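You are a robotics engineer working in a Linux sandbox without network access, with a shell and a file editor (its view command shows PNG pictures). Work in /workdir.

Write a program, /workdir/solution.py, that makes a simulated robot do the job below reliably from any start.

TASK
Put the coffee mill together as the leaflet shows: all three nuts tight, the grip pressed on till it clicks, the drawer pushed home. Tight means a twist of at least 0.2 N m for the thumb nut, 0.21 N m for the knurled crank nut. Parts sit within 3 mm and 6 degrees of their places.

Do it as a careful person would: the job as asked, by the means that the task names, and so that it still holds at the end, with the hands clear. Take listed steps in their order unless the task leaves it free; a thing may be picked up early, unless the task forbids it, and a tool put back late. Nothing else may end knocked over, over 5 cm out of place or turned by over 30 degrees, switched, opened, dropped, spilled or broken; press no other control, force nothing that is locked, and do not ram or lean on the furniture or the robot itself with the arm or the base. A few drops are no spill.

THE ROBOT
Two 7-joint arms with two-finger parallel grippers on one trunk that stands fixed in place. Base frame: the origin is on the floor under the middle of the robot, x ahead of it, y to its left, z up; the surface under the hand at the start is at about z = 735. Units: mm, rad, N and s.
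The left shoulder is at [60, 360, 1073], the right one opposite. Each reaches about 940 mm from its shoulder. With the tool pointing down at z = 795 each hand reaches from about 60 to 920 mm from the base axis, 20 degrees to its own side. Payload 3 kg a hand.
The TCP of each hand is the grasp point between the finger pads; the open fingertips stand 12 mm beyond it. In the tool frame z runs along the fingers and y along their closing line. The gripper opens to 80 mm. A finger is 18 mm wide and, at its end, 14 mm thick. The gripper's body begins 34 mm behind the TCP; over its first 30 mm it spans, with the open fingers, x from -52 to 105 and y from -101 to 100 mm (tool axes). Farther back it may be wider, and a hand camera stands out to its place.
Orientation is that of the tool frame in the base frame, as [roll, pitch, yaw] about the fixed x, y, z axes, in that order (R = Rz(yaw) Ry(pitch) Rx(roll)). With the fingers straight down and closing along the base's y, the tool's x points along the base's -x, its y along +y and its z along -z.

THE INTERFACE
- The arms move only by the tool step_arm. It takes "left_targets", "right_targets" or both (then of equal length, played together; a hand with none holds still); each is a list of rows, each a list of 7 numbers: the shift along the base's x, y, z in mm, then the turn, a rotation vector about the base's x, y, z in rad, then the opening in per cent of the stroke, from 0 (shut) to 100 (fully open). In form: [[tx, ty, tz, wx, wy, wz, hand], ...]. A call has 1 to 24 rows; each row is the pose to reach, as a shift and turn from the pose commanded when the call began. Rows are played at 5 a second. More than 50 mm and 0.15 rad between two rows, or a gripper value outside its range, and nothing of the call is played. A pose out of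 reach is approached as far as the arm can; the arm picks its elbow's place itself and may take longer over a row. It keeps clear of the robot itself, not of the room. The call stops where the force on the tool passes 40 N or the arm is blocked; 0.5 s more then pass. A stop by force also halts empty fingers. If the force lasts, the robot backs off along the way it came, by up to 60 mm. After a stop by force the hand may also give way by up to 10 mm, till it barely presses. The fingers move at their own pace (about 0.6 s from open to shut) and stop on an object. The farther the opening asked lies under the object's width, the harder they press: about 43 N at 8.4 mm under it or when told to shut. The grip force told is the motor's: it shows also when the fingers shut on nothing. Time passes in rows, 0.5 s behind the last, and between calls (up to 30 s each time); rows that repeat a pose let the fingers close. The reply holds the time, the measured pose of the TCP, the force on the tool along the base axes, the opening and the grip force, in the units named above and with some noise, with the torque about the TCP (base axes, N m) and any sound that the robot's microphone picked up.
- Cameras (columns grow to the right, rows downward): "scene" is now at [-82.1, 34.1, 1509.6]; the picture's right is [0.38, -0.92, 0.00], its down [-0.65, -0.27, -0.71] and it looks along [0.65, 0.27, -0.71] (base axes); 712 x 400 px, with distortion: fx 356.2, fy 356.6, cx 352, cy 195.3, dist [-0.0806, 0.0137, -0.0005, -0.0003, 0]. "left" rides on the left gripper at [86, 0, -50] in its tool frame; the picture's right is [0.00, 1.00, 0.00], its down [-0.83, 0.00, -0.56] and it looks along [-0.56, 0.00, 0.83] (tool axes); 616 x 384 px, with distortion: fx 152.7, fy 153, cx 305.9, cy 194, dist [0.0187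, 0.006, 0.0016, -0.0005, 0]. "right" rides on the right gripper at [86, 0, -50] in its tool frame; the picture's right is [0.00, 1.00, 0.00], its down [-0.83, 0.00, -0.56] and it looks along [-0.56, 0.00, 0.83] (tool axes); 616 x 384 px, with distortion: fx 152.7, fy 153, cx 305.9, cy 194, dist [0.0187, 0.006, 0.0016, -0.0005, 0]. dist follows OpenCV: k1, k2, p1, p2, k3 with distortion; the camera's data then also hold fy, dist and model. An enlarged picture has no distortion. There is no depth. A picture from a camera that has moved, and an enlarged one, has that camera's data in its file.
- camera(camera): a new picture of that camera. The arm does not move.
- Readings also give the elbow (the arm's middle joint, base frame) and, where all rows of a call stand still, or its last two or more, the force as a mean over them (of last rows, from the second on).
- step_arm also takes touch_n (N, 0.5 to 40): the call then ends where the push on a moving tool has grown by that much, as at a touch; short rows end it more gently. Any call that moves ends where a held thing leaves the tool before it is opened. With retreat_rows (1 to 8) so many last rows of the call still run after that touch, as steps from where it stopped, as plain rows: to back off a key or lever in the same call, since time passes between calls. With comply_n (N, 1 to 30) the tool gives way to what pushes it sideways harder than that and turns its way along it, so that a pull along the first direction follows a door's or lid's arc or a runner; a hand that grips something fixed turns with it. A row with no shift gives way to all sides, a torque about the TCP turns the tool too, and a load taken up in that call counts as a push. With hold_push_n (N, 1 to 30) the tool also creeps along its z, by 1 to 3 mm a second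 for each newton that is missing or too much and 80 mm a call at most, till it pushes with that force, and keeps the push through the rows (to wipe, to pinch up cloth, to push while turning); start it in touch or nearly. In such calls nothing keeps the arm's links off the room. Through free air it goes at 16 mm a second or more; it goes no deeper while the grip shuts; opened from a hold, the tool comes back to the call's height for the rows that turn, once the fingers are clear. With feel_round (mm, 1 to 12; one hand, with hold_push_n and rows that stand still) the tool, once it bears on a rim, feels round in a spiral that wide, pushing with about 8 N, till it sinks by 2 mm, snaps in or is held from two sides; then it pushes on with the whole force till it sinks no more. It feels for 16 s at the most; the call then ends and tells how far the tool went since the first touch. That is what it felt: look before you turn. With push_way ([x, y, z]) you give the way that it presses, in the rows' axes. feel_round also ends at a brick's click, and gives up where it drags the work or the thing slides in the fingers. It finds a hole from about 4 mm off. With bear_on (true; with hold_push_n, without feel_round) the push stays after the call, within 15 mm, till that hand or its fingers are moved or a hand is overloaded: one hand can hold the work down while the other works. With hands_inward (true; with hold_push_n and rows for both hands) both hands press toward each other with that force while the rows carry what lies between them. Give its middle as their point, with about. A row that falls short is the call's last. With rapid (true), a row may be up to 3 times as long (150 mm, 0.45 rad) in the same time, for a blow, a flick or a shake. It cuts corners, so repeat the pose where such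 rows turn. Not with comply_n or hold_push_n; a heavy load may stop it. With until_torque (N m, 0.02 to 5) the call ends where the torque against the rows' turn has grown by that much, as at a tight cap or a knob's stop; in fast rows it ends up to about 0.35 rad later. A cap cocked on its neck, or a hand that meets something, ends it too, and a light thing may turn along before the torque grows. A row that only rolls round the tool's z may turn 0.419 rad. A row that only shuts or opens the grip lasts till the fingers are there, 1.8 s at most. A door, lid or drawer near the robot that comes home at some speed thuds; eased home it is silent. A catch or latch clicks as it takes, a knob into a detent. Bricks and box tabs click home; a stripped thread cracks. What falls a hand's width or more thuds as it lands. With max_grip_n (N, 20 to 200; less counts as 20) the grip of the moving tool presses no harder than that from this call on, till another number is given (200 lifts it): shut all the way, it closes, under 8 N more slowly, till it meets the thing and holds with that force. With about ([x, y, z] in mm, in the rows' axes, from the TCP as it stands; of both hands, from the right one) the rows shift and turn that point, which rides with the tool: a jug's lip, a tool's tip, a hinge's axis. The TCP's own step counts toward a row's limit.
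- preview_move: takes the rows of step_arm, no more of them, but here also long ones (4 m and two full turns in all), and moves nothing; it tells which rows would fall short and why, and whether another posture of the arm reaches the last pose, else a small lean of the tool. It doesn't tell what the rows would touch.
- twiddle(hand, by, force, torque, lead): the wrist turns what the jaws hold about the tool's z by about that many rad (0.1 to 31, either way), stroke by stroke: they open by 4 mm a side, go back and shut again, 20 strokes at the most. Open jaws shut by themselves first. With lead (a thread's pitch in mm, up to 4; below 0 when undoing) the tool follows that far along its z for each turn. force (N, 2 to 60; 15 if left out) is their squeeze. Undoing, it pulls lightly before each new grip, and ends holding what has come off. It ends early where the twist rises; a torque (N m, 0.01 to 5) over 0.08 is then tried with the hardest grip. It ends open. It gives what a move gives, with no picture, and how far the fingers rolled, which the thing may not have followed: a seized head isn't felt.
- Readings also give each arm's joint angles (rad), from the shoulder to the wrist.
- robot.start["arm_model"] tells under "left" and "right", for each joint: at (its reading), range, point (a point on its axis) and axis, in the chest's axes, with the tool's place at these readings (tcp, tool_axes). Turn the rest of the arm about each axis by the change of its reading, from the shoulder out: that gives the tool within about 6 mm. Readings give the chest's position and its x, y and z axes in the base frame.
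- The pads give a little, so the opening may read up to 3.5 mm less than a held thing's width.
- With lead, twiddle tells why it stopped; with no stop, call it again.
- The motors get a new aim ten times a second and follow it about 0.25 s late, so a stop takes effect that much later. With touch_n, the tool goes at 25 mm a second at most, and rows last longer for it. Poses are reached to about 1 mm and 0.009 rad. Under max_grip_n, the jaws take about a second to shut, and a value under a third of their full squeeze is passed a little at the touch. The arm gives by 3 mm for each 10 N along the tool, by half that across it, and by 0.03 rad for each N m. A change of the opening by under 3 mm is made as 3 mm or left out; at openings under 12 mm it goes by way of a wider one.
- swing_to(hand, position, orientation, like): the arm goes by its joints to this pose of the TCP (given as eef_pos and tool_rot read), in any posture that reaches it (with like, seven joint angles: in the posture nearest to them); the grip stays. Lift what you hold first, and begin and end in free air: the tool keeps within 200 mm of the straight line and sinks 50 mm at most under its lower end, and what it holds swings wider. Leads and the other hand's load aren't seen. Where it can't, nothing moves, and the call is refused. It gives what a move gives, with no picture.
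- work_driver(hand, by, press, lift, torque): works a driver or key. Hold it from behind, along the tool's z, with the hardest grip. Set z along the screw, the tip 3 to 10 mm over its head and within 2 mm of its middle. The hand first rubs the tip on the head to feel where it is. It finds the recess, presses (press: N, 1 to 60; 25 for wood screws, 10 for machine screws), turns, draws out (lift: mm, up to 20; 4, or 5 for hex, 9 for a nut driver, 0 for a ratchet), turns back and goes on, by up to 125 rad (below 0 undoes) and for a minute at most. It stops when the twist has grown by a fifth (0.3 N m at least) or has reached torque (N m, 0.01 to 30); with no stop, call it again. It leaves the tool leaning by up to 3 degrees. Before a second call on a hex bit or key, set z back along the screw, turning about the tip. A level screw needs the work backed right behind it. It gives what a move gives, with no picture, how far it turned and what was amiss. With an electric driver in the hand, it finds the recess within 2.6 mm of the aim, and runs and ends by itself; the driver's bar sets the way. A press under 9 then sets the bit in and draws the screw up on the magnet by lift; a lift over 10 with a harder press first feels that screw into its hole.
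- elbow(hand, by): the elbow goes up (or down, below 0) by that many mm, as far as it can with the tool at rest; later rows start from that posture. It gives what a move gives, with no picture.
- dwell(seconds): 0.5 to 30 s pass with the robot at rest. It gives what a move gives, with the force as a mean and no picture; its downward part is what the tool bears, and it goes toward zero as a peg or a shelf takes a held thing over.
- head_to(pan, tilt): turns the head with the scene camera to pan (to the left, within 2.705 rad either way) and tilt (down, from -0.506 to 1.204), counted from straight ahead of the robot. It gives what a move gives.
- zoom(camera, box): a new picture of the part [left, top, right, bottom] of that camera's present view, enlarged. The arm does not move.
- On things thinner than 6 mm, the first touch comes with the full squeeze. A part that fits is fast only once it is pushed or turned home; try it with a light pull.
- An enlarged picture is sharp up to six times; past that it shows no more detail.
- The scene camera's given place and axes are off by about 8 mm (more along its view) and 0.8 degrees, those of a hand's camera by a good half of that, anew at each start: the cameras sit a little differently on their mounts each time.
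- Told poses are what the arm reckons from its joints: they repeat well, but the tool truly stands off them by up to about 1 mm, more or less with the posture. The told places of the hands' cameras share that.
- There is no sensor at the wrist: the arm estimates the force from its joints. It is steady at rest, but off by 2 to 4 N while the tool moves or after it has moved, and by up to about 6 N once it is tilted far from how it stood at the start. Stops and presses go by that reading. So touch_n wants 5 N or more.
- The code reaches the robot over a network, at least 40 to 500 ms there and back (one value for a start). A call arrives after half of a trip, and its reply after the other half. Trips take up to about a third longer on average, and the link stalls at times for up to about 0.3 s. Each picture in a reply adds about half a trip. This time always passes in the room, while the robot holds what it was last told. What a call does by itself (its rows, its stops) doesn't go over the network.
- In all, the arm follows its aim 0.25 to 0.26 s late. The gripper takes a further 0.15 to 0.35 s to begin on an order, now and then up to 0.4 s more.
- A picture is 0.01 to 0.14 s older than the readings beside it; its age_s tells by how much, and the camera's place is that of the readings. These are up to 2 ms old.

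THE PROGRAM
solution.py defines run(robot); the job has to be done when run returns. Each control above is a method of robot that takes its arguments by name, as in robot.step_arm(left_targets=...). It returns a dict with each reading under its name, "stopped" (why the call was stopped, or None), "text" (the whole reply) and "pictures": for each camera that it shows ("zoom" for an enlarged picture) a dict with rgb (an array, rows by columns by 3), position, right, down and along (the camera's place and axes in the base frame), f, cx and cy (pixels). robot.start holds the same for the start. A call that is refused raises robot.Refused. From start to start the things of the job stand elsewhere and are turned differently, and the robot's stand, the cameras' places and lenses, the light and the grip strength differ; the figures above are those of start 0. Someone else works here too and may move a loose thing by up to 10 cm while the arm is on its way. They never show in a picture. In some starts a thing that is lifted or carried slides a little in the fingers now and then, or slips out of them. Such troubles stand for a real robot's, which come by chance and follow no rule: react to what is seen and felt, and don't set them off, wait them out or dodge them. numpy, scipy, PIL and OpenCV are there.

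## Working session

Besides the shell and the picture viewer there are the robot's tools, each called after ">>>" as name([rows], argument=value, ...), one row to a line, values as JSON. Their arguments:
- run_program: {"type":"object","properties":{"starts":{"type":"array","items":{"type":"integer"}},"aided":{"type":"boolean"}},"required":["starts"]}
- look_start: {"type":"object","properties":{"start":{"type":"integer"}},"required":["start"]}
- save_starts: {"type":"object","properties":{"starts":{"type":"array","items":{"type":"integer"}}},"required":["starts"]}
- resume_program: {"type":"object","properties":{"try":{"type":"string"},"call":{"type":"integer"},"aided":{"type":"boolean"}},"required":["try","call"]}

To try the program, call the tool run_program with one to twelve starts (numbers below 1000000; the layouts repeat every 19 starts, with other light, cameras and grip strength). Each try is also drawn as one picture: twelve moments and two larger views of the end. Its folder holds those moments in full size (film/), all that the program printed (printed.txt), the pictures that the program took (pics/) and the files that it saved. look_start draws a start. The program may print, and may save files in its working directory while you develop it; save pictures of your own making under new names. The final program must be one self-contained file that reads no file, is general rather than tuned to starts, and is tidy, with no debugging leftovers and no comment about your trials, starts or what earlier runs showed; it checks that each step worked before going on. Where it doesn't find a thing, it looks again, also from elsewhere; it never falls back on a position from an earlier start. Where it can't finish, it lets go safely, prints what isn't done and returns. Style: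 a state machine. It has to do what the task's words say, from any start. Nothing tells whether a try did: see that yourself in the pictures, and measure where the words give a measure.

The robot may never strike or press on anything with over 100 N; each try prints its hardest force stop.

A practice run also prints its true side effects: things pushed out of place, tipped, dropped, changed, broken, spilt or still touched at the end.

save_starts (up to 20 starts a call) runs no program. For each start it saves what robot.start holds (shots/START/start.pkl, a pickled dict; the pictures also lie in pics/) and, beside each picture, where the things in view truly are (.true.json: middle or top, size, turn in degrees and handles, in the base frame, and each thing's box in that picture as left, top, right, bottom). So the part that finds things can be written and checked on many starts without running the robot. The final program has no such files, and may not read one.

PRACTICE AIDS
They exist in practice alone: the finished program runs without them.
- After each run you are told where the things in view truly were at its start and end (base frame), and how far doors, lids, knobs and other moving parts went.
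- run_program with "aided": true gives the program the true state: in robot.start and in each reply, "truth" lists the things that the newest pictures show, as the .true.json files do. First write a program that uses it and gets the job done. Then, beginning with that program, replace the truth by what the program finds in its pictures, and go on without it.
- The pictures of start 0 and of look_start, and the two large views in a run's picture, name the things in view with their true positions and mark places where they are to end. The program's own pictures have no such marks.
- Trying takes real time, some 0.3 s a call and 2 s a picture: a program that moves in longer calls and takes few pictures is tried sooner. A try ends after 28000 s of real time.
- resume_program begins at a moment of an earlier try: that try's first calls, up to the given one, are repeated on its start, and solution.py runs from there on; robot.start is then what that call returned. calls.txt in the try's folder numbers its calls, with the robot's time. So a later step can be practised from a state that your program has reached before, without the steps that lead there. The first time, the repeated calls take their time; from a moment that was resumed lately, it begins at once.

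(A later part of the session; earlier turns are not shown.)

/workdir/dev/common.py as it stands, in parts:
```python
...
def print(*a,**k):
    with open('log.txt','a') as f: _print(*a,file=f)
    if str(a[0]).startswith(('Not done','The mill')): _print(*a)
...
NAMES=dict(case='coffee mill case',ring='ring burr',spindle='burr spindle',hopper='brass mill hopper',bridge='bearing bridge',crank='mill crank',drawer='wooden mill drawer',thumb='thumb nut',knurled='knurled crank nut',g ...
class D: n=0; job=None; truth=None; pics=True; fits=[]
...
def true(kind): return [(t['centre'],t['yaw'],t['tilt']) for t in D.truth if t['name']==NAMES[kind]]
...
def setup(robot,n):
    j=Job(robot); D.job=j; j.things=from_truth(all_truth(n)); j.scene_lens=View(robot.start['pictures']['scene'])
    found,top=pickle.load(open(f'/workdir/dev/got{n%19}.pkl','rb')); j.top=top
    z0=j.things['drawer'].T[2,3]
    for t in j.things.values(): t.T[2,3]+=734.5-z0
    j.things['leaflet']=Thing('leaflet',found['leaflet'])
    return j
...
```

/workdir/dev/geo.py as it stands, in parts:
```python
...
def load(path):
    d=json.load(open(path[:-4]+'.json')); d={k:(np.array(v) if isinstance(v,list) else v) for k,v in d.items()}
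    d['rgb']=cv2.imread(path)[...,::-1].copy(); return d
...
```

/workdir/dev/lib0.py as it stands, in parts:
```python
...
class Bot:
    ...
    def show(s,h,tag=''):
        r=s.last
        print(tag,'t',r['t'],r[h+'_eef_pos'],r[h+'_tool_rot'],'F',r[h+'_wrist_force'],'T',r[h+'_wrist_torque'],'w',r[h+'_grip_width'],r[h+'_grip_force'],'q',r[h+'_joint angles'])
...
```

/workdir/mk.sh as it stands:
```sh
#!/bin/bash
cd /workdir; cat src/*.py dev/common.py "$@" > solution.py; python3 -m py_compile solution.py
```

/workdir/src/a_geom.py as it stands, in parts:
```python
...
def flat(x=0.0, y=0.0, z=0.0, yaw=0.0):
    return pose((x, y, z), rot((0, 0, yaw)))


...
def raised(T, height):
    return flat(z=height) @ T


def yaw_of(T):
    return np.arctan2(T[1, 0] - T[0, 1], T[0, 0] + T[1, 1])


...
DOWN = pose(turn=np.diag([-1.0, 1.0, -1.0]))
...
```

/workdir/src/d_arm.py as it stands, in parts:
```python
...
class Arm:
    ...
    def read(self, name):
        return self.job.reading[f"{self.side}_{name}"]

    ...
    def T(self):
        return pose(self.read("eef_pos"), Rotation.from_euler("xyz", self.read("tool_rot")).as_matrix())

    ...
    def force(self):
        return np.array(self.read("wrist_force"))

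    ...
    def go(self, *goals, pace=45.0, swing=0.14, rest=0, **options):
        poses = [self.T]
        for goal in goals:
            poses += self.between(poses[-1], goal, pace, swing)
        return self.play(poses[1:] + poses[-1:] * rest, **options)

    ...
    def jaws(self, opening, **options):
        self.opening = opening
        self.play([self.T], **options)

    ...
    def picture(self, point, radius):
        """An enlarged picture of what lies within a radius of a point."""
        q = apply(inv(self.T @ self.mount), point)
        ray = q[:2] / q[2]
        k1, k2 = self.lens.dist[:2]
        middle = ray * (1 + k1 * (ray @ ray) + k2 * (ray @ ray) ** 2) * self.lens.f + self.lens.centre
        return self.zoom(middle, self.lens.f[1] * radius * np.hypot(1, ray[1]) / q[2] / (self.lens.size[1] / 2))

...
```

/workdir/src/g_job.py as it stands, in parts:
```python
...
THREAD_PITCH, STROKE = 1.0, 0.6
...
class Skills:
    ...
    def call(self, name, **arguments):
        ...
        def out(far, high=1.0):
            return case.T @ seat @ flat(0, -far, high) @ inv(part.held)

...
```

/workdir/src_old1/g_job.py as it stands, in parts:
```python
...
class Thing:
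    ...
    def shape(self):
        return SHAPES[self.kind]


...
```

```bash
cd /workdir && grep -v -E "\] fit |recognise" runs/056_start46/log.txt | cut -c1-190 | sed 's/tilt.*//'
```

```text
True
   [13] inspect knurled 0.68 [-0.15  0.81  1.04] yaw -84.55 
   [17] step 0.20 H 0.02 M -0.28 w 29.0 F [0.1 4.2 1.3] False [-0.22  0.   -0.2 ] yaw -22.80 
   [18] step 0.50 H 0.03 M -0.06 w 29.0 F [0.4 3.6 1. ] False [-0.45 -0.22 -0.1 ] yaw 6.07 
   [19] step 0.50 H 0.06 M -0.16 w 29.0 F [-0.6  2.4  1.1] False [ 0.13  0.04 -0.  ] yaw 34.38 
STROKE 0.06
   [23] step 0.20 H 0.07 M -0.19 w 28.4 F [1.3 1.6 3.1] False [-0.49  0.14  0.2 ] yaw -22.63 
   [24] step 0.50 H 0.16 M 0.06 w 28.4 F [1.1 3.8 0.8] False [-0.44  0.23  0.3 ] yaw 5.90 
   [25] step 0.20 H 0.31 M 0.13 w 28.4 F [-0.3  3.4  1. ] False [-0.49  0.14  0.3 ] yaw 17.07 
   [26] step 0.20 H 0.33 M 0.14 w 28.1 F [0.2 2.3 0.8] False [-0.22  0.23  0.3 ] yaw 28.48 
   [27] step 0.10 H 0.35 M 0.05 w 28.1 F [1.4 3.7 3.9] False [-0.27  0.14  0.3 ] yaw 33.98 
STROKE 0.35 False nut-spindle 304.0 {'case': ([483.0, 438.0, 808.0], 2.0, 0), 'spindle': ([483.0, 438.0, 852.0], 157.0, 1), 'crank': ([474.0, 399.0, 904.0], -104.0, 1), 'knurled': ([483.0, 4
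   [34] inspect knurled 0.65 [-0.46  0.78  1.34] yaw -84.50 
   [38] step 0.20 H 0.09 M 0.27 w 28.4 F [1.1 2.8 3.5] False [ 0.45 -0.01 -0.  ] yaw -23.32 
   [39] step 0.50 H 0.19 M 0.04 w 28.4 F [3.6 2.3 0.5] False [0.5  0.31 0.1 ] yaw 4.98 
   [40] step 0.20 H 0.21 M 0.23 w 28.4 F [2.9 4.9 1.4] False [0.5  0.75 0.1 ] yaw 16.56 
   [41] step 0.20 H 0.28 M 0.18 w 28.4 F [3.  3.4 0.8] False [0.33 1.07 0.1 ] yaw 27.79 
   [42] step 0.10 H 0.25 M 0.14 w 28.4 F [4.2 3.3 2. ] False [0.37 0.93 0.1 ] yaw 33.69 
STROKE 0.28 False nut-spindle 239.0 {'case': ([483.0, 438.0, 808.0], 2.0, 0), 'spindle': ([483.0, 438.0, 852.0], 157.0, 0), 'crank': ([474.0, 399.0, 904.0], -103.0, 0), 'knurled': ([483.0, 4
   [49] inspect knurled 0.53 [-0.4   0.6   1.02] yaw -84.51 
   [53] step 0.20 H 0.37 M 0.41 w 29.0 F [1.8 2.2 0.2] False [-0.04  0.14  0.3 ] yaw -23.38 
   [54] step 0.20 H 0.47 M 0.2 w 29.0 F [1.5 3.2 2.8] False [0.58 0.04 0.3 ] yaw -12.09 
   [55] step 0.20 H 0.28 M 0.17 w 29.0 F [1.4 5.  2.6] False [-0.18  0.09  0.5 ] yaw -0.06 
   [56] step 0.20 H 0.44 M 0.24 w 28.1 F [1.8 0.7 0.7] False [-0.13 -0.04 -0.1 ] yaw 10.94 
   [57] step 0.20 H 0.49 M 0.36 w 28.1 F [2.  1.9 2.8] False [ 0.09  0.18 -0.5 ] yaw 22.23 
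   [58] step 0.20 H 0.47 M 0.3 w 28.1 F [2.  1.5 1.7] False [ 0.18  0.35 -0.5 ] yaw 33.75 
STROKE 0.49 False nut-spindle 203.0 {'case': ([483.0, 438.0, 808.0], 2.0, 0), 'spindle': ([483.0, 438.0, 852.0], 157.0, 1), 'crank': ([474.0, 398.0, 904.0], -103.0, 1), 'knurled': ([483.0, 4
   [65] inspect knurled 0.70 [-0.25  0.26  1.48] yaw -84.49 
   [69] step 0.20 H 0.31 M 0.28 w 29.0 F [3.8 1.7 0.6] False [0.99 0.17 0.1 ] yaw -23.55 
   [70] step 0.20 H 0.12 M -0.15 w 28.7 F [3.1 4.9 1.4] False [ 0.72  0.53 -0.  ] yaw -11.40 
   [71] step 0.20 H 0.49 M 0.43 w 28.1 F [2.4 5.1 1. ] False [ 0.63  0.57 -0.1 ] yaw -0.69 
   [72] step 0.20 H 0.46 M 0.42 w 28.1 F [4.3 3.  1.1] False [ 0.68  0.66 -0.1 ] yaw 10.49 
   [73] step 0.20 H 0.50 M 0.45 w 28.1 F [5.8 0.6 2.6] False [ 0.55  0.84 -0.2 ] yaw 22.06 
   [74] step 0.20 H 0.51 M 0.25 w 29.0 F [5.  1.1 2.3] True [-0.21  0.67 -0.1 ] yaw 33.75 
STROKE 0.51 True nut-spindle 177.0 {'case': ([483.0, 438.0, 808.0], 2.0, 0), 'spindle': ([483.0, 438.0, 852.0], 157.0, 0), 'crank': ([474.0, 399.0, 904.0], -103.0, 0), 'knurled': ([483.0, 43
   [81] inspect knurled 0.58 [-0.34  0.22  1.17] yaw -84.48 
   [85] step 0.20 H 0.15 M 0.12 w 28.7 F [2.7 2.6 0.4] False [0.27 0.31 0.2 ] yaw -22.98 
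   [86] step 0.20 H 0.53 M 0.39 w 28.1 F [5.1 2.8 2.9] False [0.86 0.57 0.3 ] yaw -12.09 
   [87] step 0.20 H 0.47 M 0.29 w 29.0 F [3.  2.5 1. ] True [0.73 0.75 0.2 ] yaw -0.86 
STROKE 0.53 True nut-spindle 176.0 {'case': ([483.0, 438.0, 808.0], 2.0, 0), 'spindle': ([483.0, 438.0, 852.0], 156.0, 1), 'crank': ([474.0, 399.0, 904.0], -103.0, 1), 'knurled': ([483.0, 43
   [94] inspect knurled 0.65 [-0.33  0.48  1.03] yaw -84.40 
   [98] step 0.20 H 0.21 M 0.1 w 29.0 F [2.5 1.4 1.7] False [ 0.67 -0.01  0.4 ] yaw -23.49 
   [99] step 0.20 H 0.49 M 0.41 w 28.1 F [2.1 0.4 0.8] False [0.54 0.17 0.4 ] yaw -12.38 
   [100] step 0.20 H 0.55 M 0.35 w 29.0 F [3.4 1.  0.7] True [1.43 0.15 0.3 ] yaw -1.09 
STROKE 0.55 True nut-spindle 174.0 {'case': ([483.0, 438.0, 808.0], 2.0, 0), 'spindle': ([483.0, 438.0, 852.0], 156.0, 1), 'crank': ([474.0, 399.0, 904.0], -104.0, 1), 'knurled': ([483.0, 43
   [107] inspect knurled 0.66 [-0.37  0.45  0.96] yaw -84.50 
   [111] step 0.20 H 0.17 M 0.06 w 29.0 F [2.6 2.5 1.4] False [-0.04  0.14  0.2 ] yaw -23.72 
   [112] step 0.20 H 0.32 M 0.16 w 28.1 F [1.8 2.  0.5] False [-0.13  0.41  0.2 ] yaw -12.21 
   [113] step 0.20 H 0.43 M 0.4 w 28.7 F [7.5 2.  2.5] True [ 0.73  0.52 -0.  ] yaw -1.43 
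STROKE 0.43 True nut-spindle 173.0 {'case': ([483.0, 438.0, 808.0], 2.0, 0), 'spindle': ([483.0, 438.0, 852.0], 156.0, 1), 'crank': ([474.0, 399.0, 904.0], -103.0, 1), 'knurled': ([483.0, 43
   [120] inspect knurled 0.70 [-0.3   0.52  0.81] yaw -84.63 
>>> on_check knurled t 1743.7 w 40.6 call 120
   [122] inspect knurled 0.68 [-0.31  0.52  0.92] yaw -84.61 
   TRUE [([483.0, 437.0, 913.0], -31.0, 1)] case [([483.0, 438.0, 808.0], 2.0, 0)] crank [([474.0, 399.0, 904.0], -103.0, 1)]
>>> on_align knurled t 1743.7 w 40.6 call 122
   [130] crank off 106.4 [483.94 436.25 890.42] yaw -104.16 
   ! 134 step_arm ['stopped in row 4 (left hand): the torque grew by the amount asked; the commanded pose is now the measured one']
   [139] crank off 91.1 [483.09 436.76 890.54] yaw -88.55 
   [148] crank off 0.2 [484.41 437.64 890.48] yaw 2.05 
EMPTY BLOCK False
```

```bash
cd /workdir; cat dev/e_meas2.py; cut -c1-170 runs/051_start57/log.txt | head -90
```

```text
def run(robot):
    j=resumed(robot,57,done=tuple(STEPS)[:6],cal=False)
    main,helper=j.arms
    main.go(raised(main.T,80),pace=12)
    main.jaws(80); print('cal',main.calibrate())
    j.shift_mill(flat(547,466,TABLE,np.radians(179)))
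    case=j.things['case']
    def yaws():
        j.call('camera',camera='scene')
        return {k:[t[1] for t in true(k)] for k in('case','thumb')}
    def series(n,sec=0.5):
        out=[]
        for _ in range(n): j.call('dwell',seconds=sec); out.append(main.read('wrist_torque')[2])
        return np.array(out)
    for name in('thumb2','thumb1'):
        th=j.things[name]
        G=pose(th.T[:3,3])@flat(yaw=main.bearing(th.T)+main.sign*TWIST_MIDDLE)@th.handling.grasps[0].T
        main.opening=38; j.travel(main,raised(G,32)); j.sight_mill(main,th.T[:3,3]); G[:3,3]=th.T[:3,3]+(0,0,16)
        print(name,'down',main.go(G,pace=5,touch_n=9),main.read('joint angles'))
        print('free',series(10),'long',series(5,4))
        main.jaws(0); print('gripped',main.width,main.read('grip_force'),series(8),yaws())
        print([t for t in D.truth if t['name']=='thumb nut'])
        for k in range(1,7):
            main.go(G@flat(yaw=0.06*k)); first=main.read('wrist_torque')[2]; s=series(7)
            print(f'   A hand {np.degrees(yaw_of(inv(G)@main.T)):.1f} first {first:.2f} mean {s.mean():.3f}',s,yaws())
        main.jaws(38); print('open',yaws()); main.go(G@flat(yaw=0.5)); main.jaws(0)
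        main.go(G@flat(z=-0.2,yaw=-1.0),swing=0.1); main.jaws(38); print('loosened',yaws()); main.go(G@flat(yaw=-1.0)); main.jaws(0)
        for k in range(1,21):
            main.go(G@flat(yaw=-1.0+0.11*k)); first=main.read('wrist_torque')[2]; s=series(7)
            print(f'   B hand {np.degrees(yaw_of(inv(G)@main.T)):.1f} first {first:.2f} mean {s.mean():.3f}',s,yaws())
        main.jaws(38); main.go(G); main.go(raised(main.T,70),pace=12)
    j.park(main)
cal True
   [12] fit x [545.96 467.57 734.44] yaw 178.97 tilt [ 0.01 -0.01] share 0.75 | moved [ 1.06 -1.55 -0.06] yaw -0.03 tilt [ 0.01 -0.01]
thumb2 down None [-0.283, 0.024, 0.031, 2.601, -0.002, 0.518, -0.782]
free [0.09 0.09 0.1  0.08 0.09 0.1  0.08 0.09 0.09 0.09] long [0.1  0.1  0.09 0.09 0.09]
gripped 26.1 30.8 [-0.08 -0.02 -0.02  0.05 -0.02 -0.01  0.02 -0.08] {'case': [179.0], 'thumb': [-5.0, -43.0]}
[{'name': 'thumb nut', 'centre': [606.0, 465.0, 878.0], 'size': [27.0, 26.0, 15.0], 'yaw': -5.0, 'tilt': 0, 'foot_top_z': [871.0, 886.0]}, {'name': 'thumb nut', 'centre':
   A hand 3.3 first 0.08 mean -0.061 [-0.05 -0.1  -0.1  -0.06 -0.07 -0.04 -0.01] {'case': [179.0], 'thumb': [-5.0, -42.0]}
   A hand 7.2 first 0.02 mean -0.043 [ 0.01 -0.01 -0.02 -0.04 -0.13 -0.09 -0.02] {'case': [179.0], 'thumb': [-5.0, -42.0]}
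   A hand 10.1 first 0.32 mean 0.183 [0.18 0.21 0.26 0.24 0.1  0.1  0.19] {'case': [179.0], 'thumb': [-5.0, -42.0]}
   A hand 13.4 first 0.41 mean 0.234 [0.33 0.29 0.25 0.23 0.18 0.2  0.16] {'case': [179.0], 'thumb': [-5.0, -42.0]}
   A hand 17.0 first 0.42 mean 0.240 [0.25 0.24 0.22 0.16 0.24 0.3  0.27] {'case': [179.0], 'thumb': [-5.0, -43.0]}
   A hand 20.7 first 0.28 mean 0.186 [0.25 0.16 0.13 0.17 0.18 0.21 0.2 ] {'case': [179.0], 'thumb': [-5.0, -43.0]}
open {'case': [179.0], 'thumb': [-5.0, -43.0]}
loosened {'case': [179.0], 'thumb': [-5.0, 25.0]}
   B hand -51.1 first 0.07 mean 0.066 [0.07 0.07 0.06 0.06 0.07 0.06 0.07] {'case': [179.0], 'thumb': [-5.0, 19.0]}
   B hand -44.8 first 0.08 mean 0.069 [0.06 0.07 0.07 0.07 0.07 0.07 0.07] {'case': [179.0], 'thumb': [-5.0, 13.0]}
   B hand -38.1 first 0.03 mean 0.047 [0.04 0.06 0.04 0.05 0.04 0.05 0.05] {'case': [179.0], 'thumb': [-5.0, 7.0]}
   B hand -32.4 first 0.08 mean 0.059 [0.04 0.06 0.07 0.07 0.07 0.05 0.05] {'case': [179.0], 'thumb': [-5.0, 1.0]}
   B hand -25.7 first 0.09 mean 0.094 [0.1  0.1  0.09 0.09 0.09 0.1  0.09] {'case': [179.0], 'thumb': [-5.0, -6.0]}
   B hand -19.4 first -0.01 mean 0.029 [0.02 0.02 0.04 0.02 0.04 0.04 0.02] {'case': [179.0], 'thumb': [-5.0, -12.0]}
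   B hand -13.2 first 0.02 mean -0.023 [ 0.03 -0.02 -0.04 -0.04  0.   -0.06 -0.03] {'case': [179.0], 'thumb': [-5.0, -18.0]}
   B hand -6.8 first 0.03 mean -0.001 [-0.03  0.09 -0.03  0.07 -0.03 -0.04 -0.04] {'case': [179.0], 'thumb': [-5.0, -25.0]}
   B hand -0.5 first 0.27 mean 0.127 [0.13 0.2  0.21 0.09 0.08 0.14 0.04] {'case': [178.0], 'thumb': [-5.0, -31.0]}
   B hand 5.3 first 0.38 mean 0.207 [0.25 0.19 0.24 0.21 0.14 0.19 0.23] {'case': [179.0], 'thumb': [-5.0, -36.0]}
   B hand 12.2 first 0.40 mean 0.119 [0.19 0.13 0.12 0.09 0.07 0.1  0.13] {'case': [179.0], 'thumb': [-5.0, -41.0]}
   B hand 18.1 first 0.40 mean 0.243 [0.28 0.28 0.21 0.26 0.23 0.25 0.19] {'case': [178.0], 'thumb': [-5.0, -44.0]}
   B hand 24.7 first 0.20 mean 0.061 [0.1  0.09 0.08 0.04 0.02 0.04 0.06] {'case': [178.0], 'thumb': [-5.0, -44.0]}
   B hand 31.3 first 0.13 mean 0.087 [0.09 0.15 0.09 0.07 0.13 0.07 0.01] {'case': [178.0], 'thumb': [-5.0, -44.0]}
   B hand 37.3 first 0.06 mean -0.009 [ 0.05  0.02 -0.05 -0.04 -0.06  0.04 -0.02] {'case': [178.0], 'thumb': [-5.0, -44.0]}
   B hand 43.6 first -0.06 mean -0.106 [-0.07 -0.07 -0.09 -0.11 -0.09 -0.19 -0.12] {'case': [178.0], 'thumb': [-5.0, -43.0]}
   B hand 49.5 first 0.33 mean 0.144 [0.16 0.21 0.12 0.19 0.16 0.06 0.11] {'case': [178.0], 'thumb': [-6.0, -43.0]}
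   B hand 56.2 first 0.41 mean 0.213 [0.26 0.31 0.16 0.24 0.17 0.15 0.2 ] {'case': [178.0], 'thumb': [-6.0, -44.0]}
   B hand 62.4 first 0.28 mean 0.206 [0.25 0.23 0.24 0.12 0.18 0.21 0.21] {'case': [178.0], 'thumb': [-6.0, -44.0]}
   B hand 68.9 first 0.15 mean 0.081 [0.12 0.12 0.05 0.08 0.1  0.03 0.07] {'case': [177.0], 'thumb': [-6.0, -45.0]}
   [287] fit x [545.55 469.17 734.51] yaw 177.47 tilt [ 0.01 -0.01] share 0.69 | moved [ 0.44 -1.6   0.07] yaw -1.50 tilt [ 0. -0.]
thumb1 down None [-0.216, 0.297, 0.023, 2.197, -0.005, 0.649, -0.782]
free [0.05 0.05 0.05 0.04 0.05 0.05 0.04 0.05 0.05 0.05] long [0.05 0.06 0.06 0.05 0.06]
gripped 25.7 30.8 [ 0.06 -0.05  0.06 -0.11  0.05  0.03  0.02  0.02] {'case': [177.0], 'thumb': [-6.0, -45.0]}
[{'name': 'thumb nut', 'centre': [607.0, 465.0, 878.0], 'size': [27.0, 26.0, 15.0], 'yaw': -6.0, 'tilt': 0, 'foot_top_z': [871.0, 886.0]}, {'name': 'thumb nut', 'centre':
   A hand 3.5 first 0.01 mean -0.111 [-0.16 -0.07 -0.15 -0.02 -0.16 -0.17 -0.05] {'case': [177.0], 'thumb': [-6.0, -45.0]}
   A hand 6.8 first 0.26 mean 0.123 [0.2  0.21 0.06 0.12 0.   0.11 0.16] {'case': [177.0], 'thumb': [-5.0, -45.0]}
   A hand 10.2 first 0.43 mean 0.156 [0.23 0.16 0.15 0.23 0.12 0.13 0.07] {'case': [177.0], 'thumb': [-6.0, -45.0]}
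   A hand 13.5 first 0.50 mean 0.357 [0.4  0.36 0.38 0.36 0.32 0.33 0.35] {'case': [177.0], 'thumb': [-7.0, -45.0]}
   A hand 17.4 first 0.31 mean 0.194 [0.23 0.18 0.19 0.24 0.2  0.14 0.18] {'case': [177.0], 'thumb': [-8.0, -45.0]}
   A hand 20.5 first 0.32 mean 0.166 [0.19 0.14 0.16 0.19 0.19 0.15 0.14] {'case': [177.0], 'thumb': [-8.0, -45.0]}
open {'case': [177.0], 'thumb': [-8.0, -45.0]}
loosened {'case': [177.0], 'thumb': [58.0, -45.0]}
   B hand -50.8 first 0.01 mean -0.013 [ 0.01  0.   -0.01 -0.03 -0.02 -0.02 -0.02] {'case': [178.0], 'thumb': [52.0, -44.0]}
   B hand -45.1 first -0.05 mean -0.029 [-0.03 -0.02 -0.03 -0.03 -0.03 -0.03 -0.03] {'case': [177.0], 'thumb': [47.0, -45.0]}
   B hand -38.0 first 0.03 mean 0.027 [0.04 0.04 0.03 0.03 0.01 0.03 0.01] {'case': [177.0], 'thumb': [40.0, -45.0]}
   B hand -32.0 first -0.03 mean -0.010 [-0.02 -0.01 -0.01 -0.01  0.   -0.01 -0.01] {'case': [177.0], 'thumb': [34.0, -45.0]}
   B hand -25.7 first -0.02 mean -0.044 [-0.04 -0.04 -0.04 -0.05 -0.04 -0.06 -0.04] {'case': [177.0], 'thumb': [27.0, -45.0]}
   B hand -19.6 first 0.07 mean 0.080 [0.08 0.08 0.09 0.08 0.07 0.08 0.08] {'case': [177.0], 'thumb': [21.0, -45.0]}
   B hand -13.4 first 0.02 mean 0.034 [-0.02  0.06  0.05 -0.02  0.02  0.08  0.07] {'case': [177.0], 'thumb': [15.0, -45.0]}
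   B hand -6.6 first 0.08 mean -0.037 [-0.08 -0.03  0.02 -0.07  0.   -0.05 -0.05] {'case': [178.0], 'thumb': [9.0, -44.0]}
   B hand -0.7 first 0.13 mean 0.020 [ 0.04  0.06 -0.02  0.04  0.03 -0.09  0.08] {'case': [178.0], 'thumb': [3.0, -44.0]}
   B hand 5.7 first 0.41 mean 0.236 [0.24 0.27 0.27 0.22 0.24 0.21 0.2 ] {'case': [177.0], 'thumb': [-2.0, -45.0]}
   B hand 11.6 first 0.42 mean 0.157 [0.21 0.15 0.18 0.14 0.16 0.13 0.13] {'case': [177.0], 'thumb': [-7.0, -45.0]}
   B hand 18.5 first 0.25 mean 0.096 [0.11 0.16 0.03 0.13 0.07 0.08 0.09] {'case': [177.0], 'thumb': [-8.0, -45.0]}
   B hand 24.9 first 0.20 mean 0.134 [0.15 0.19 0.14 0.12 0.11 0.13 0.1 ] {'case': [177.0], 'thumb': [-8.0, -45.0]}
   B hand 30.8 first 0.15 mean 0.140 [0.17 0.17 0.15 0.12 0.12 0.14 0.11] {'case': [177.0], 'thumb': [-7.0, -45.0]}
   B hand 37.5 first 0.01 mean -0.011 [ 0.01  0.01  0.01 -0.03 -0.02 -0.03 -0.03] {'case': [178.0], 'thumb': [-7.0, -44.0]}
   B hand 43.6 first 0.00 mean -0.100 [-0.11 -0.14 -0.08 -0.06 -0.11 -0.11 -0.09] {'case': [178.0], 'thumb': [-7.0, -44.0]}
   B hand 49.3 first 0.54 mean 0.339 [0.31 0.38 0.31 0.31 0.3  0.38 0.38] {'case': [178.0], 'thumb': [-8.0, -44.0]}
   B hand 56.2 first 0.30 mean 0.213 [0.27 0.17 0.16 0.27 0.18 0.18 0.26] {'case': [178.0], 'thumb': [-8.0, -44.0]}
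   B hand 63.0 first 0.25 mean 0.114 [0.21 0.11 0.1  0.11 0.12 0.05 0.1 ] {'case': [178.0], 'thumb': [-8.0, -44.0]}
   B hand 68.8 first 0.12 mean 0.011 [ 0.06  0.02 -0.01  0.01 -0.03  0.02  0.01] {'case': [178.0], 'thumb': [-8.0, -44.0]}
```

```bash
cd /workdir && cat > dev/e_back2.py <<'E'
def run(robot):
    n=46
    st=pickle.load(open(f'/workdir/shots/{n}/start.pkl','rb')); robot.start.update(st)
    j=setup(robot,n); j.call('dwell',seconds=.5)
    for a in j.arms: a.opening=a.width; show(a,a.side)
    arm,helper=sorted(j.arms,key=lambda a:-a.width)
    middle=arm.T@flat(yaw=-STROKE); middle=flat(*middle[:3,3],yaw_of(middle@DOWN))@DOWN; wide=41.2
    rad=(helper.T-middle)[:2,3]; tan=np.array([rad[1],-rad[0]])/np.linalg.norm(rad)
    def twist(): return helper.force[:2]@tan*.085
    def truth(tag):
        v=helper.picture(np.r_[middle[:2,3],895],10); cv2.imwrite(f'side_{tag}.png',v.rgb[...,::-1])
        y={k:(true(k) or [(0,0,0)])[0] for k in('spindle','crank','knurled')}
        z={t['name'][-7:]:t['foot_top_z'] for t in D.truth if t['name'] in(NAMES['spindle'],NAMES['crank'],NAMES['knurled'])}
        return y['knurled'][1]-y['spindle'][1],(y,z)
    last,y=truth('a'); print(y); total=still=0
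    for s in range(10):
        arm.go(middle@flat(yaw=-STROKE)); arm.jaws(0); idle=twist(); H=[];W=[arm.width];F=[]; M=[]; M0=np.array(arm.read('wrist_torque'))
        for k in range(1,7):
            stop=arm.go(arm.T@flat(z=.04,yaw=0.2),swing=.12); H.append(twist()-idle); W.append(arm.width); F.append(np.linalg.norm(arm.force[:2])); M.append(np.linalg.norm((arm.read('wrist_torque')-M0)[:2]))
            if stop or H[-1]>0.55 or W[-1]>min(W)+.45: break
            if H[-1]>0.15:
                arm.go(arm.T@flat(yaw=-0.15),swing=.12); arm.go(arm.T@flat(yaw=0.12),swing=.12)
        arm.go(arm.T@flat(yaw=-0.15),swing=.12)
        arm.jaws(wide)
        now,y=truth(f'b{s}'); turned=(last-now+180)%360-180; last=now; total+=turned
        print(s,'turned',turned,'total',total,'at',now%360,'H',np.array(H),'Mxy',np.array(M),'W',np.array(W),y)
        middle=middle@flat(z=turned/360)
        still+=turned<8
        if still>=2 or arm.width<20: break
    met=0
    for s in range(11):
        arm.go(middle@flat(yaw=STROKE)); arm.jaws(0); idle=twist()
        steps=[1.2] if s<4 else [0.1]*12
        for step in steps:
            stop=arm.go(arm.T@flat(yaw=-step),swing=.12); h=twist()-idle
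            if s>=4:
                j.call('zoom',camera=arm.side,box=[200.,100.,420.,330.]); y={k:true(k)[0][1] for k in('spindle','crank','knurled')}
                print('   undo',s,f'H {h:.2f} M',arm.read('wrist_torque')[2],'w',arm.width,'nut-spindle',(y['knurled']-y['spindle'])%360,'crank-spindle',(y['crank']-y['spindle'])%360,'crank',y['crank'])
        arm.jaws(wide)
        if s>=8: break
    truth('c')
    arm.go(middle); arm.go(raised(arm.T,40),pace=12)
E
./mk.sh dev/e_back2.py
```

```text
(no output)
```

>>> resume_program(try="053_start46", call=717, aided=true)

```text
start 46: the program ran to its end; ended at 1854 s after 258 calls; force stops 0; side effects: none; picture: runs/057_start46/film.png
truly, at the start (base frame, mm): coffee mill case middle [483.0, 439.0, 808.0], turned 2.0 degrees; ring burr middle [442.0, 641.0, 748.0], turned 166.0 degrees; burr spindle middle [554.0, 575.0, 804.0], turned -64.0 degrees; brass mill hopper middle [699.0, 640.0, 757.0], turned -15.0 degrees; bearing bridge middle [461.0, 805.0, 740.0], turned -30.0 degrees; mill crank middle [456.0, 57.0, 748.0], turned 82.0 degrees; wooden mill drawer middle [709.0, 310.0, 754.0], turned 43.0 degrees; thumb nut middle [705.0, 477.0, 742.0], turned -146.0 degrees; thumb nut middle [520.0, 88.0, 742.0], turned -140.0 degrees; knurled crank nut middle [419.0, 186.0, 745.0], turned -142.0 degrees; crank grip middle [530.0, -54.0, 752.0], turned 2.0 degrees; spindle block middle [554.0, 575.0, 742.0], turned -64.0 degrees; table up button middle [345.0, -10.0, 692.0], slid to -0.0 (shut 0.0, open 2.0); table down button middle [345.0, -53.0, 692.0], slid to -0.0 (shut 0.0, open 2.0); sit-stand table top middle [696.0, 395.0, 688.0], slid to -0.0 (shut 0.0, open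 400.0)
truly, at the end (base frame, mm): coffee mill case middle [484.0, 438.0, 808.0], turned 2.0 degrees; ring burr middle [483.0, 437.0, 814.0], turned -178.0 degrees; burr spindle middle [483.0, 437.0, 852.0], turned 136.0 degrees; brass mill hopper middle [483.0, 436.0, 837.0], turned -74.0 degrees; bearing bridge middle [483.0, 437.0, 866.0], turned 2.0 degrees; mill crank middle [453.0, 408.0, 903.0], turned -137.0 degrees; wooden mill drawer middle [709.0, 310.0, 754.0], turned 43.0 degrees; thumb nut middle [424.0, 435.0, 878.0], turned -156.0 degrees; thumb nut middle [544.0, 440.0, 878.0], turned -146.0 degrees; knurled crank nut middle [482.0, 436.0, 913.0], turned -117.0 degrees; crank grip middle [530.0, -54.0, 752.0], turned 2.0 degrees; spindle block middle [554.0, 575.0, 742.0], turned -64.0 degrees; sit-stand table top middle [696.0, 395.0, 688.0], slid to -0.0 (shut 0.0, open 400.0); table up button middle [345.0, -10.0, 692.0], slid to -0.0 (shut 0.0, open 2.0)
truly, parts that move: table up button slides from 0 (shut) to 2 (open) mm: -0 at the start, -0 to -0 on the way, -0 at the end; table down button slides from 0 (shut) to 2 (open) mm: -0 at the start, -0 to -0 on the way, -0 at the end; sit-stand table top slides from 0 (shut) to 400 (open) mm: -0 at the start, -0 to -0 on the way, -0 at the end
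```

```bash
cd /workdir && sed 's/\.0//g' runs/057_start46/log.txt >/dev/null; python3 - <<'E'
import re
for l in open('runs/057_start46/log.txt'):
    print(re.sub(r'(\d)\.0\b',r'\1',l.rstrip()).replace("'",'')[:400])
E
python3 - <<'E'
import cv2,glob,numpy as np
fs=sorted(glob.glob('/workdir/runs/057_start46/side_*.png')); print(fs)
ims=[cv2.imread(f) for f in fs]; print(ims[0].shape)
pick=[0,1,3,len(ims)-2]
h,w=ims[0].shape[:2]
cv2.imwrite('/tmp/side.png',np.vstack([np.hstack([cv2.resize(ims[k][h//2-130:h//2+130,w//2-170:w//2+170],None,fx=2,fy=2,interpolation=cv2.INTER_CUBIC) for k in pick[i:i+2]]) for i in(0,2)]))
E
```

```text
[1] left t 1570 [484.3 440.  919.3] yaw -152.50 tilt [0.32 0.11] F [1.3 3.3 2.2] M [-0.6, 0.33, -0.05] w 40.9 0
[1] right t 1570 [440.3 358.2 903.3] yaw 62.07 tilt [  0.23 -51.22] F [-2.6 -1.1  3.1] M [-0.16, -0.12, 0.03] w 0 22.2
({spindle: ([483, 438, 852], 158, 1), crank: ([474, 398, 903], -104, 2), knurled: ([483, 437, 913], -129, 1)}, {spindle: [789, 915], l crank: [888, 919], ank nut: [903, 924]})
0 turned 68 total 68 at 5 H [0.02 0.03 0.   0.   0.04 0.05] Mxy [0.27 0.29 0.25 0.09 0.51 0.38] W [28.7 28.7 28.7 28.7 28.7 28.7 28.7] ({spindle: ([482, 438, 852], 166, 1), crank: ([479, 397, 904], -95, 1), knurled: ([482, 436, 913], 171, 1)}, {spindle: [789, 915], l crank: [889, 918], ank nut: [903, 923]})
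1 turned 60 total 128 at 305 H [0.06 0.06 0.06 0.12 0.11 0.19] Mxy [0.35 0.23 0.34 0.49 0.48 0.54] W [28.1 28.1 28.1 28.1 28.1 28.1 28.1] ({spindle: ([482, 438, 852], 166, 1), crank: ([480, 397, 904], -94, 1), knurled: ([482, 436, 913], 111, 1)}, {spindle: [789, 916], l crank: [889, 918], ank nut: [903, 923]})
2 turned 50 total 178 at 255 H [0.08 0.25 0.25 0.16 0.31 0.27] Mxy [0.22 0.4  0.28 0.23 0.44 0.26] W [29. 29. 29. 29. 29. 29. 29.] ({spindle: ([482, 438, 852], 165, 1), crank: ([479, 397, 904], -96, 1), knurled: ([482, 437, 913], 60, 1)}, {spindle: [789, 915], l crank: [889, 918], ank nut: [903, 923]})
3 turned 45 total 223 at 210 H [0.21 0.32 0.32 0.36 0.47 0.4 ] Mxy [0.44 0.31 0.5  0.64 0.72 0.17] W [28.1 28.1 28.1 28.1 28.1 28.1 28.1] ({spindle: ([482, 438, 852], 161, 1), crank: ([477, 398, 904], -98, 1), knurled: ([483, 437, 913], 11, 1)}, {spindle: [789, 915], l crank: [889, 918], ank nut: [903, 923]})
4 turned 6 total 229 at 204 H [0.25 0.33 0.68] Mxy [0.11 0.07 0.28] W [29.  29.  28.1 28.1] ({spindle: ([482, 438, 852], 159, 1), crank: ([475, 398, 904], -101, 1), knurled: ([482, 437, 913], 3, 1)}, {spindle: [789, 915], l crank: [889, 918], ank nut: [903, 923]})
5 turned 10 total 239 at 194 H [0.31 0.11 0.48 0.6 ] Mxy [0.28 0.11 0.13 0.38] W [29.  29.4 28.7 28.1 28.1] ({spindle: ([483, 438, 852], 158, 1), crank: ([475, 398, 904], -101, 1), knurled: ([483, 437, 913], -8, 1)}, {spindle: [789, 915], l crank: [889, 918], ank nut: [903, 923]})
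6 turned 3 total 242 at 191 H [0.5  0.55] Mxy [0.24 0.18] W [28.1 28.4 29. ] ({spindle: ([483, 438, 852], 159, 1), crank: ([476, 398, 904], -100, 1), knurled: ([483, 437, 913], -10, 1)}, {spindle: [789, 915], l crank: [889, 918], ank nut: [903, 923]})
   undo 4 H -0.00 M -0.16 w 29 nut-spindle 191 crank-spindle 101 crank -178
   undo 4 H 0.00 M -0.23 w 29 nut-spindle 191 crank-spindle 100 crank -173
   undo 4 H -0.00 M -0.26 w 29 nut-spindle 191 crank-spindle 100 crank -167
   undo 4 H -0.00 M -0.12 w 29 nut-spindle 191 crank-spindle 101 crank -161
   undo 4 H 0.00 M -0.2 w 29 nut-spindle 191 crank-spindle 101 crank -155
   undo 4 H -0.01 M -0.19 w 29 nut-spindle 191 crank-spindle 100 crank -150
   undo 4 H 0.01 M -0.11 w 29 nut-spindle 191 crank-spindle 101 crank -144
   undo 4 H -0.01 M -0.07 w 29 nut-spindle 191 crank-spindle 101 crank -138
   undo 4 H -0.10 M -0.23 w 29 nut-spindle 191 crank-spindle 100 crank -133
   undo 4 H -0.39 M -0.4 w 29 nut-spindle 195 crank-spindle 101 crank -131
   undo 4 H -0.40 M -0.35 w 29 nut-spindle 202 crank-spindle 101 crank -132
   undo 4 H -0.37 M -0.36 w 29 nut-spindle 208 crank-spindle 100 crank -133
   undo 5 H -0.15 M -0.47 w 29 nut-spindle 211 crank-spindle 101 crank -130
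   undo 5 H -0.13 M -0.36 w 29 nut-spindle 216 crank-spindle 100 crank -131
   undo 5 H -0.16 M -0.3 w 29 nut-spindle 222 crank-spindle 101 crank -131
   undo 5 H -0.08 M -0.38 w 29 nut-spindle 227 crank-spindle 100 crank -132
   undo 5 H -0.04 M -0.33 w 29 nut-spindle 233 crank-spindle 100 crank -132
   undo 5 H -0.09 M -0.42 w 29 nut-spindle 239 crank-spindle 100 crank -132
   undo 5 H -0.14 M -0.15 w 29 nut-spindle 245 crank-spindle 100 crank -133
   undo 5 H -0.11 M -0.34 w 29 nut-spindle 251 crank-spindle 100 crank -133
   undo 5 H -0.17 M -0.32 w 29 nut-spindle 257 crank-spindle 100 crank -133
   undo 5 H -0.13 M -0.28 w 29 nut-spindle 263 crank-spindle 100 crank -133
   undo 5 H -0.10 M -0.27 w 29 nut-spindle 268 crank-spindle 100 crank -133
   undo 5 H -0.09 M -0.2 w 29 nut-spindle 274 crank-spindle 100 crank -133
   undo 6 H -0.17 M -0.18 w 29 nut-spindle 278 crank-spindle 100 crank -132
   undo 6 H -0.14 M -0.08 w 29 nut-spindle 284 crank-spindle 99 crank -133
   undo 6 H -0.10 M -0.3 w 29 nut-spindle 290 crank-spindle 99 crank -133
   undo 6 H -0.09 M -0.23 w 29 nut-spindle 295 crank-spindle 99 crank -133
   undo 6 H -0.11 M -0.34 w 29 nut-spindle 301 crank-spindle 99 crank -133
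   undo 6 H -0.11 M -0.2 w 29 nut-spindle 308 crank-spindle 100 crank -133
   undo 6 H -0.12 M -0.31 w 29 nut-spindle 313 crank-spindle 99 crank -134
   undo 6 H -0.08 M -0.35 w 29 nut-spindle 319 crank-spindle 99 crank -134
   undo 6 H -0.05 M -0.42 w 29 nut-spindle 326 crank-spindle 100 crank -134
   undo 6 H -0.05 M -0.37 w 29 nut-spindle 332 crank-spindle 100 crank -134
   undo 6 H -0.07 M -0.31 w 29 nut-spindle 337 crank-spindle 100 crank -134
   undo 6 H -0.04 M -0.22 w 29 nut-spindle 343 crank-spindle 99 crank -135
   undo 7 H -0.03 M -0.14 w 28.7 nut-spindle 346 crank-spindle 99 crank -133
   undo 7 H -0.05 M -0.36 w 28.7 nut-spindle 353 crank-spindle 99 crank -134
   undo 7 H -0.03 M -0.41 w 28.7 nut-spindle 359 crank-spindle 99 crank -134
   undo 7 H -0.02 M -0.33 w 28.7 nut-spindle 5 crank-spindle 99 crank -134
   undo 7 H -0.06 M -0.37 w 28.7 nut-spindle 10 crank-spindle 99 crank -134
   undo 7 H -0.03 M -0.43 w 28.7 nut-spindle 17 crank-spindle 99 crank -135
   undo 7 H 0.02 M -0.28 w 28.7 nut-spindle 23 crank-spindle 99 crank -135
   undo 7 H 0.06 M -0.37 w 28.7 nut-spindle 28 crank-spindle 97 crank -136
   undo 7 H 0.02 M -0.35 w 28.7 nut-spindle 33 crank-spindle 97 crank -136
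   undo 7 H 0.04 M -0.4 w 28.7 nut-spindle 38 crank-spindle 97 crank -135
   undo 7 H 0.06 M -0.26 w 28.7 nut-spindle 43 crank-spindle 95 crank -136
   undo 7 H 0.05 M -0.29 w 28.7 nut-spindle 48 crank-spindle 95 crank -136
   undo 8 H 0.02 M -0.26 w 28.4 nut-spindle 51 crank-spindle 95 crank -134
   undo 8 H 0.01 M -0.22 w 28.4 nut-spindle 57 crank-spindle 95 crank -134
   undo 8 H 0.01 M -0.25 w 28.4 nut-spindle 62 crank-spindle 94 crank -135
   undo 8 H 0.01 M -0.33 w 28.4 nut-spindle 67 crank-spindle 93 crank -135
   undo 8 H 0.01 M -0.34 w 28.4 nut-spindle 72 crank-spindle 92 crank -135
   undo 8 H 0.02 M -0.3 w 28.1 nut-spindle 76 crank-spindle 91 crank -135
   undo 8 H -0.01 M -0.33 w 28.1 nut-spindle 80 crank-spindle 89 crank -136
   undo 8 H -0.01 M -0.39 w 28.1 nut-spindle 86 crank-spindle 89 crank -136
   undo 8 H -0.02 M -0.25 w 28.1 nut-spindle 92 crank-spindle 89 crank -136
   undo 8 H 0.01 M -0.25 w 28.1 nut-spindle 96 crank-spindle 88 crank -136
   undo 8 H 0.01 M -0.28 w 28.1 nut-spindle 102 crank-spindle 88 crank -136
   undo 8 H 0.01 M -0.13 w 28.1 nut-spindle 108 crank-spindle 88 crank -136
['/workdir/runs/057_start46/side_a.png', '/workdir/runs/057_start46/side_b0.png', '/workdir/runs/057_start46/side_b1.png', '/workdir/runs/057_start46/side_b2.png', '/workdir/runs/057_start46/side_b3.png', '/workdir/runs/057_start46/side_b4.png', '/workdir/runs/057_start46/side_b5.png', '/workdir/runs/057_start46/side_b6.png', '/workdir/runs/057_start46/side_c.png']
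(385, 616, 3)
```

View /tmp/side.png

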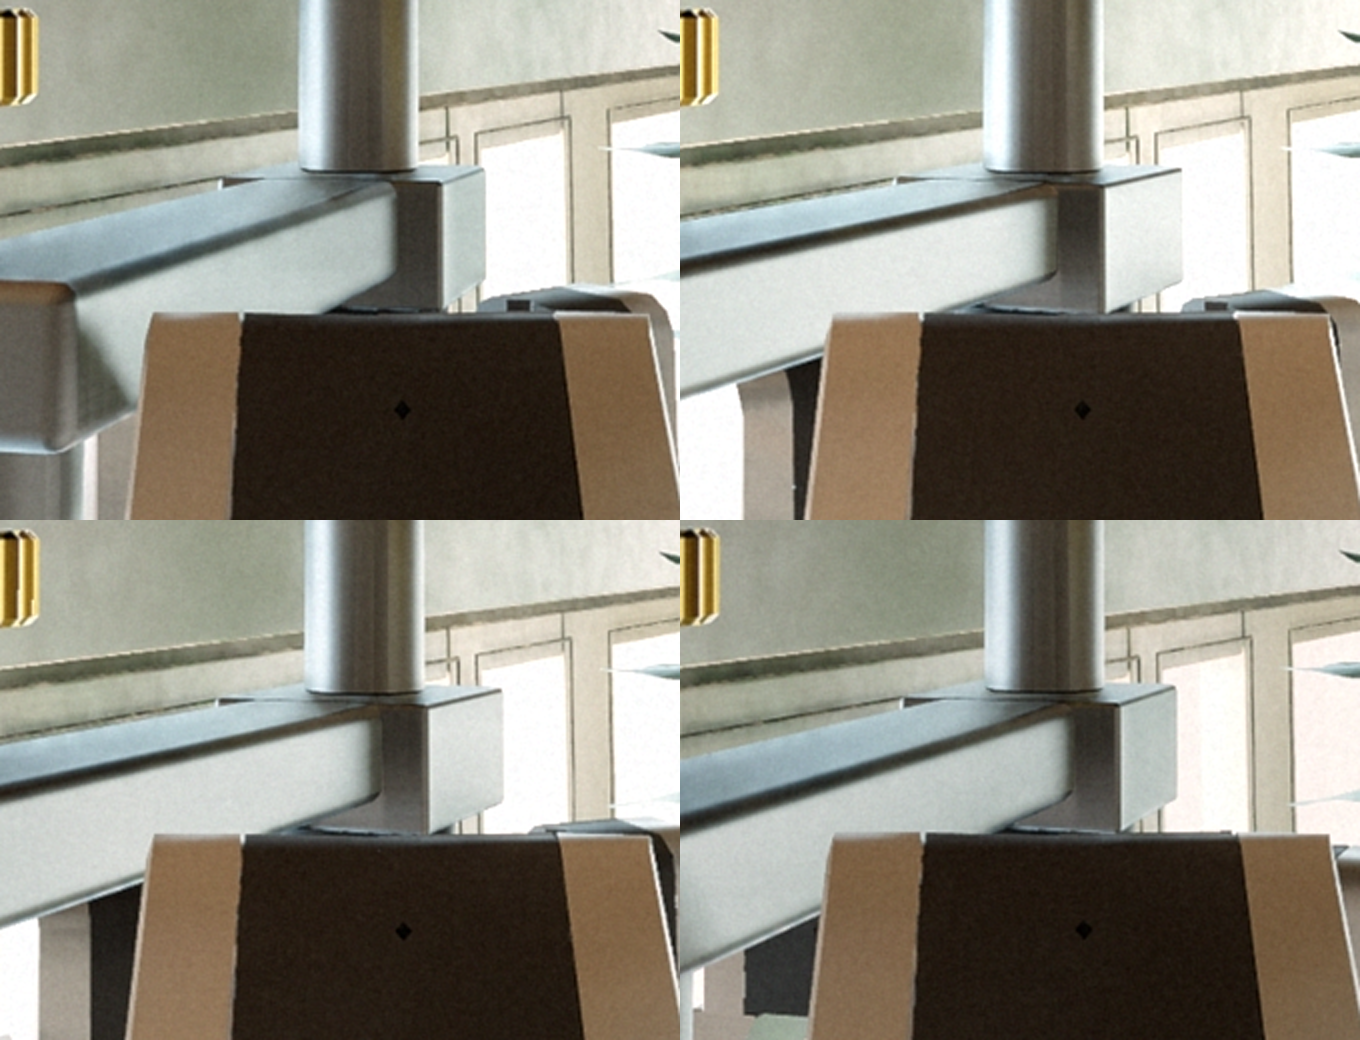

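```bash
cd /workdir; python3 - <<'E'
import pickle,numpy as np
for d in ('33','34','36','46'):
    R=pickle.load(open(f'runs/053_start{d}/rec.pkl','rb'))
    cut=[k for k,r in enumerate(R) if r['tag']=='truth' and r['s']==-3]
    R=R[:cut[1]] if len(cut)>1 else R
    T=[r for r in R if r['tag']=='truth']; tot=0; out=[]
    for a,b in zip(T,T[1:]):
        n=b['s']-max(a['s'],-1)
        dn=(a['y']['knurled'][0]-b['y']['knurled'][0]); dn+=360*round((n*68.7*(1 if n>1 else .5)-dn)/360)
        ds=(a['y']['spindle'][0]-b['y']['spindle'][0]+30)%360-30
        tot+=dn-ds; out.append(f"{b['s']}:{tot:.0f}({ds:.0f})z{b['z'][0][0][2]-900:.0f}")
    print(d,T[0]['z'],' '.join(out[:21]))
E
grep -n "inspect knurled" runs/053_start{33,34,36,46}/log.txt | cut -c1-130 | head -20; cat dev/e10.py | head -40
```

```text
33 [([616.0, 410.0, 919.0], 144.0, 0)] 0:0(69)z19 6:354(58)z18 12:765(0)z17 18:1176(0)z16 24:1587(1)z15 25:1654(1)z14 26:1723(0)z14 27:1791(1)z14 28:1859(1)z14 29:1928(0)z14 30:1996(1)z13 31:2064(1)z13 32:2132(-1)z13 33:2181(2)z13 34:2248(-1)z13 35:2290(2)z13 36:2355(-1)z13 37:1997(280)z13 38:1997(63)z13 39:1997(17)z13 40:1996(1)z13
34 [([667.0, 395.0, 919.0], 110.0, 0)] 0:-1(69)z19 6:308(96)z18 12:716(0)z17 18:1124(0)z16 24:1530(1)z15 25:1598(1)z15 26:1665(1)z15 27:1694(39)z14 28:1695(68)z14 29:1733(30)z14 30:1800(1)z14 31:1868(1)z14 32:1936(0)z14 33:2002(2)z13 34:2070(-1)z13 35:2134(2)z13 36:2195(0)z13 37:2261(1)z13 38:2293(0)z13 39:2309(-2)z13 40:2314(3)z13
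36 [([665.0, -118.0, 919.0], 149.0, 0)] 0:14(55)z19 6:319(106)z18 12:727(-1)z17 18:1136(1)z16 24:1546(0)z15 25:1613(0)z15 26:1676(4)z14 27:1721(24)z14 28:1789(1)z14 29:1858(1)z14 30:1925(2)z14 31:1994(1)z14 32:2063(0)z13 33:2131(1)z13 34:2200(0)z13 35:2258(0)z13 36:2306(1)z13 37:2362(0)z13 38:2009(277)z13 39:2009(-6)z13 40:2009(61)z13
46 [([483.0, 438.0, 919.0], -100.0, 0)] 0:0(69)z19 6:377(35)z18 12:787(-1)z17 18:1196(0)z16 24:1605(2)z15 25:1673(-1)z14 26:1740(2)z14 27:1808(1)z14 28:1878(-1)z14 29:1946(1)z14 30:2012(1)z13 31:2079(2)z13 32:2147(0)z13 33:2190(0)z13 34:2251(-1)z13 35:2315(2)z13 36:2356(0)z13 37:2356(0)z13 38:2356(1)z13 39:2356(2)z13 40:2356(0)z13
runs/053_start33/log.txt:781:   [442] inspect knurled 0.66 [-0.02 -0.29  6.37] yaw 168.49 tilt [-0.2 -0.3]
runs/053_start33/log.txt:823:   [900] inspect knurled 0.45 [ 0.01 -0.93 -0.85] yaw 167.39 tilt [-0.79  0.15]
runs/053_start33/log.txt:855:   [1248] inspect knurled 0.52 [-0.16 -1.2  -0.71] yaw 166.77 tilt [-1.35  0.24]
runs/053_start34/log.txt:572:   [326] inspect knurled 0.63 [0.05 0.07 6.41] yaw 166.22 tilt [-0.22 -0.29]
runs/053_start34/log.txt:599:   [771] inspect knurled 0.70 [-0.34  1.29  0.87] yaw 166.23 tilt [0.77 1.16]
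runs/053_start34/log.txt:603:   [773] inspect knurled 0.74 [ 0.61 -1.13  0.75] yaw -0.08 tilt [0.69 1.  ]
runs/053_start36/log.txt:355:   [273] inspect knurled 0.69 [-0.24  0.05  7.49] yaw -82.52 tilt [0.39 0.03]
runs/053_start36/log.txt:411:   [759] inspect knurled 0.68 [0.1  1.43 0.62] yaw -85.34 tilt [-0.54 -1.34]
runs/053_start46/log.txt:866:   [397] inspect knurled 0.66 [0.19 0.28 7.06] yaw 160.58 tilt [ 0.65 -0.72]
runs/053_start46/log.txt:892:   [832] inspect knurled 0.64 [-0.06  0.61  1.62] yaw 160.51 tilt [0.41 0.3 ]
runs/053_start46/log.txt:896:   [834] inspect knurled 0.71 [ 0.27 -0.56  1.63] yaw -0.29 tilt [0.38 0.28]
def setup(robot,n):
    j=Job(robot); D.job=j; j.table=734.5; j.things=from_truth(all_truth(n)); j.scene_lens=View(robot.start['pictures']['scene'])
    found,top=pickle.load(open(f'/workdir/dev/found{n%19}.pkl','rb')); j.things['leaflet']=Thing('leaflet',found['leaflet0']); j.top=top
    return j
def which(robot):
    c=[t for t in robot.start['truth'] if t['name']==NAMES['case']][0]['centre']
    return min(range(19),key=lambda n:np.linalg.norm(from_truth(all_truth(n))['case'].T[:2,3]-c[:2]))
def run(robot):
    j=setup(robot,which(robot)); a,b=j.arms
    b.move(raised(b.T,max(0,1085-b.T[2,3])),flat(400,-400,1100)@DOWN)
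    print('cal',a.calibrate())
    out=[]
    for name,look,rad,far,zs in(('case',(0,-50,45),60,130,(45,110)),('drawer',(0,25,20),55,110,(70,))):
        th=j.things[name]
        for ang in(0,-.6,.6,-1.4,1.4):
            for z in zs:
                T=th.T@flat(yaw=ang)@hold(y=-far,z=z,yaw=PI/2)
                c=trouble_at(a,T,80,j.cloud(),j.table,12)
                print(name,ang,z,c)
                if np.isfinite(c):
                    j.travel(a,T,rest=1)
                    v=a.picture(apply(th.T,look),rad); out.append((name,th.T,(v.rgb,v.f,v.centre,v.T,a.T,a.width)))
    pickle.dump(out,open('views.pkl','wb'))
    a.move(raised(a.T,200))
```

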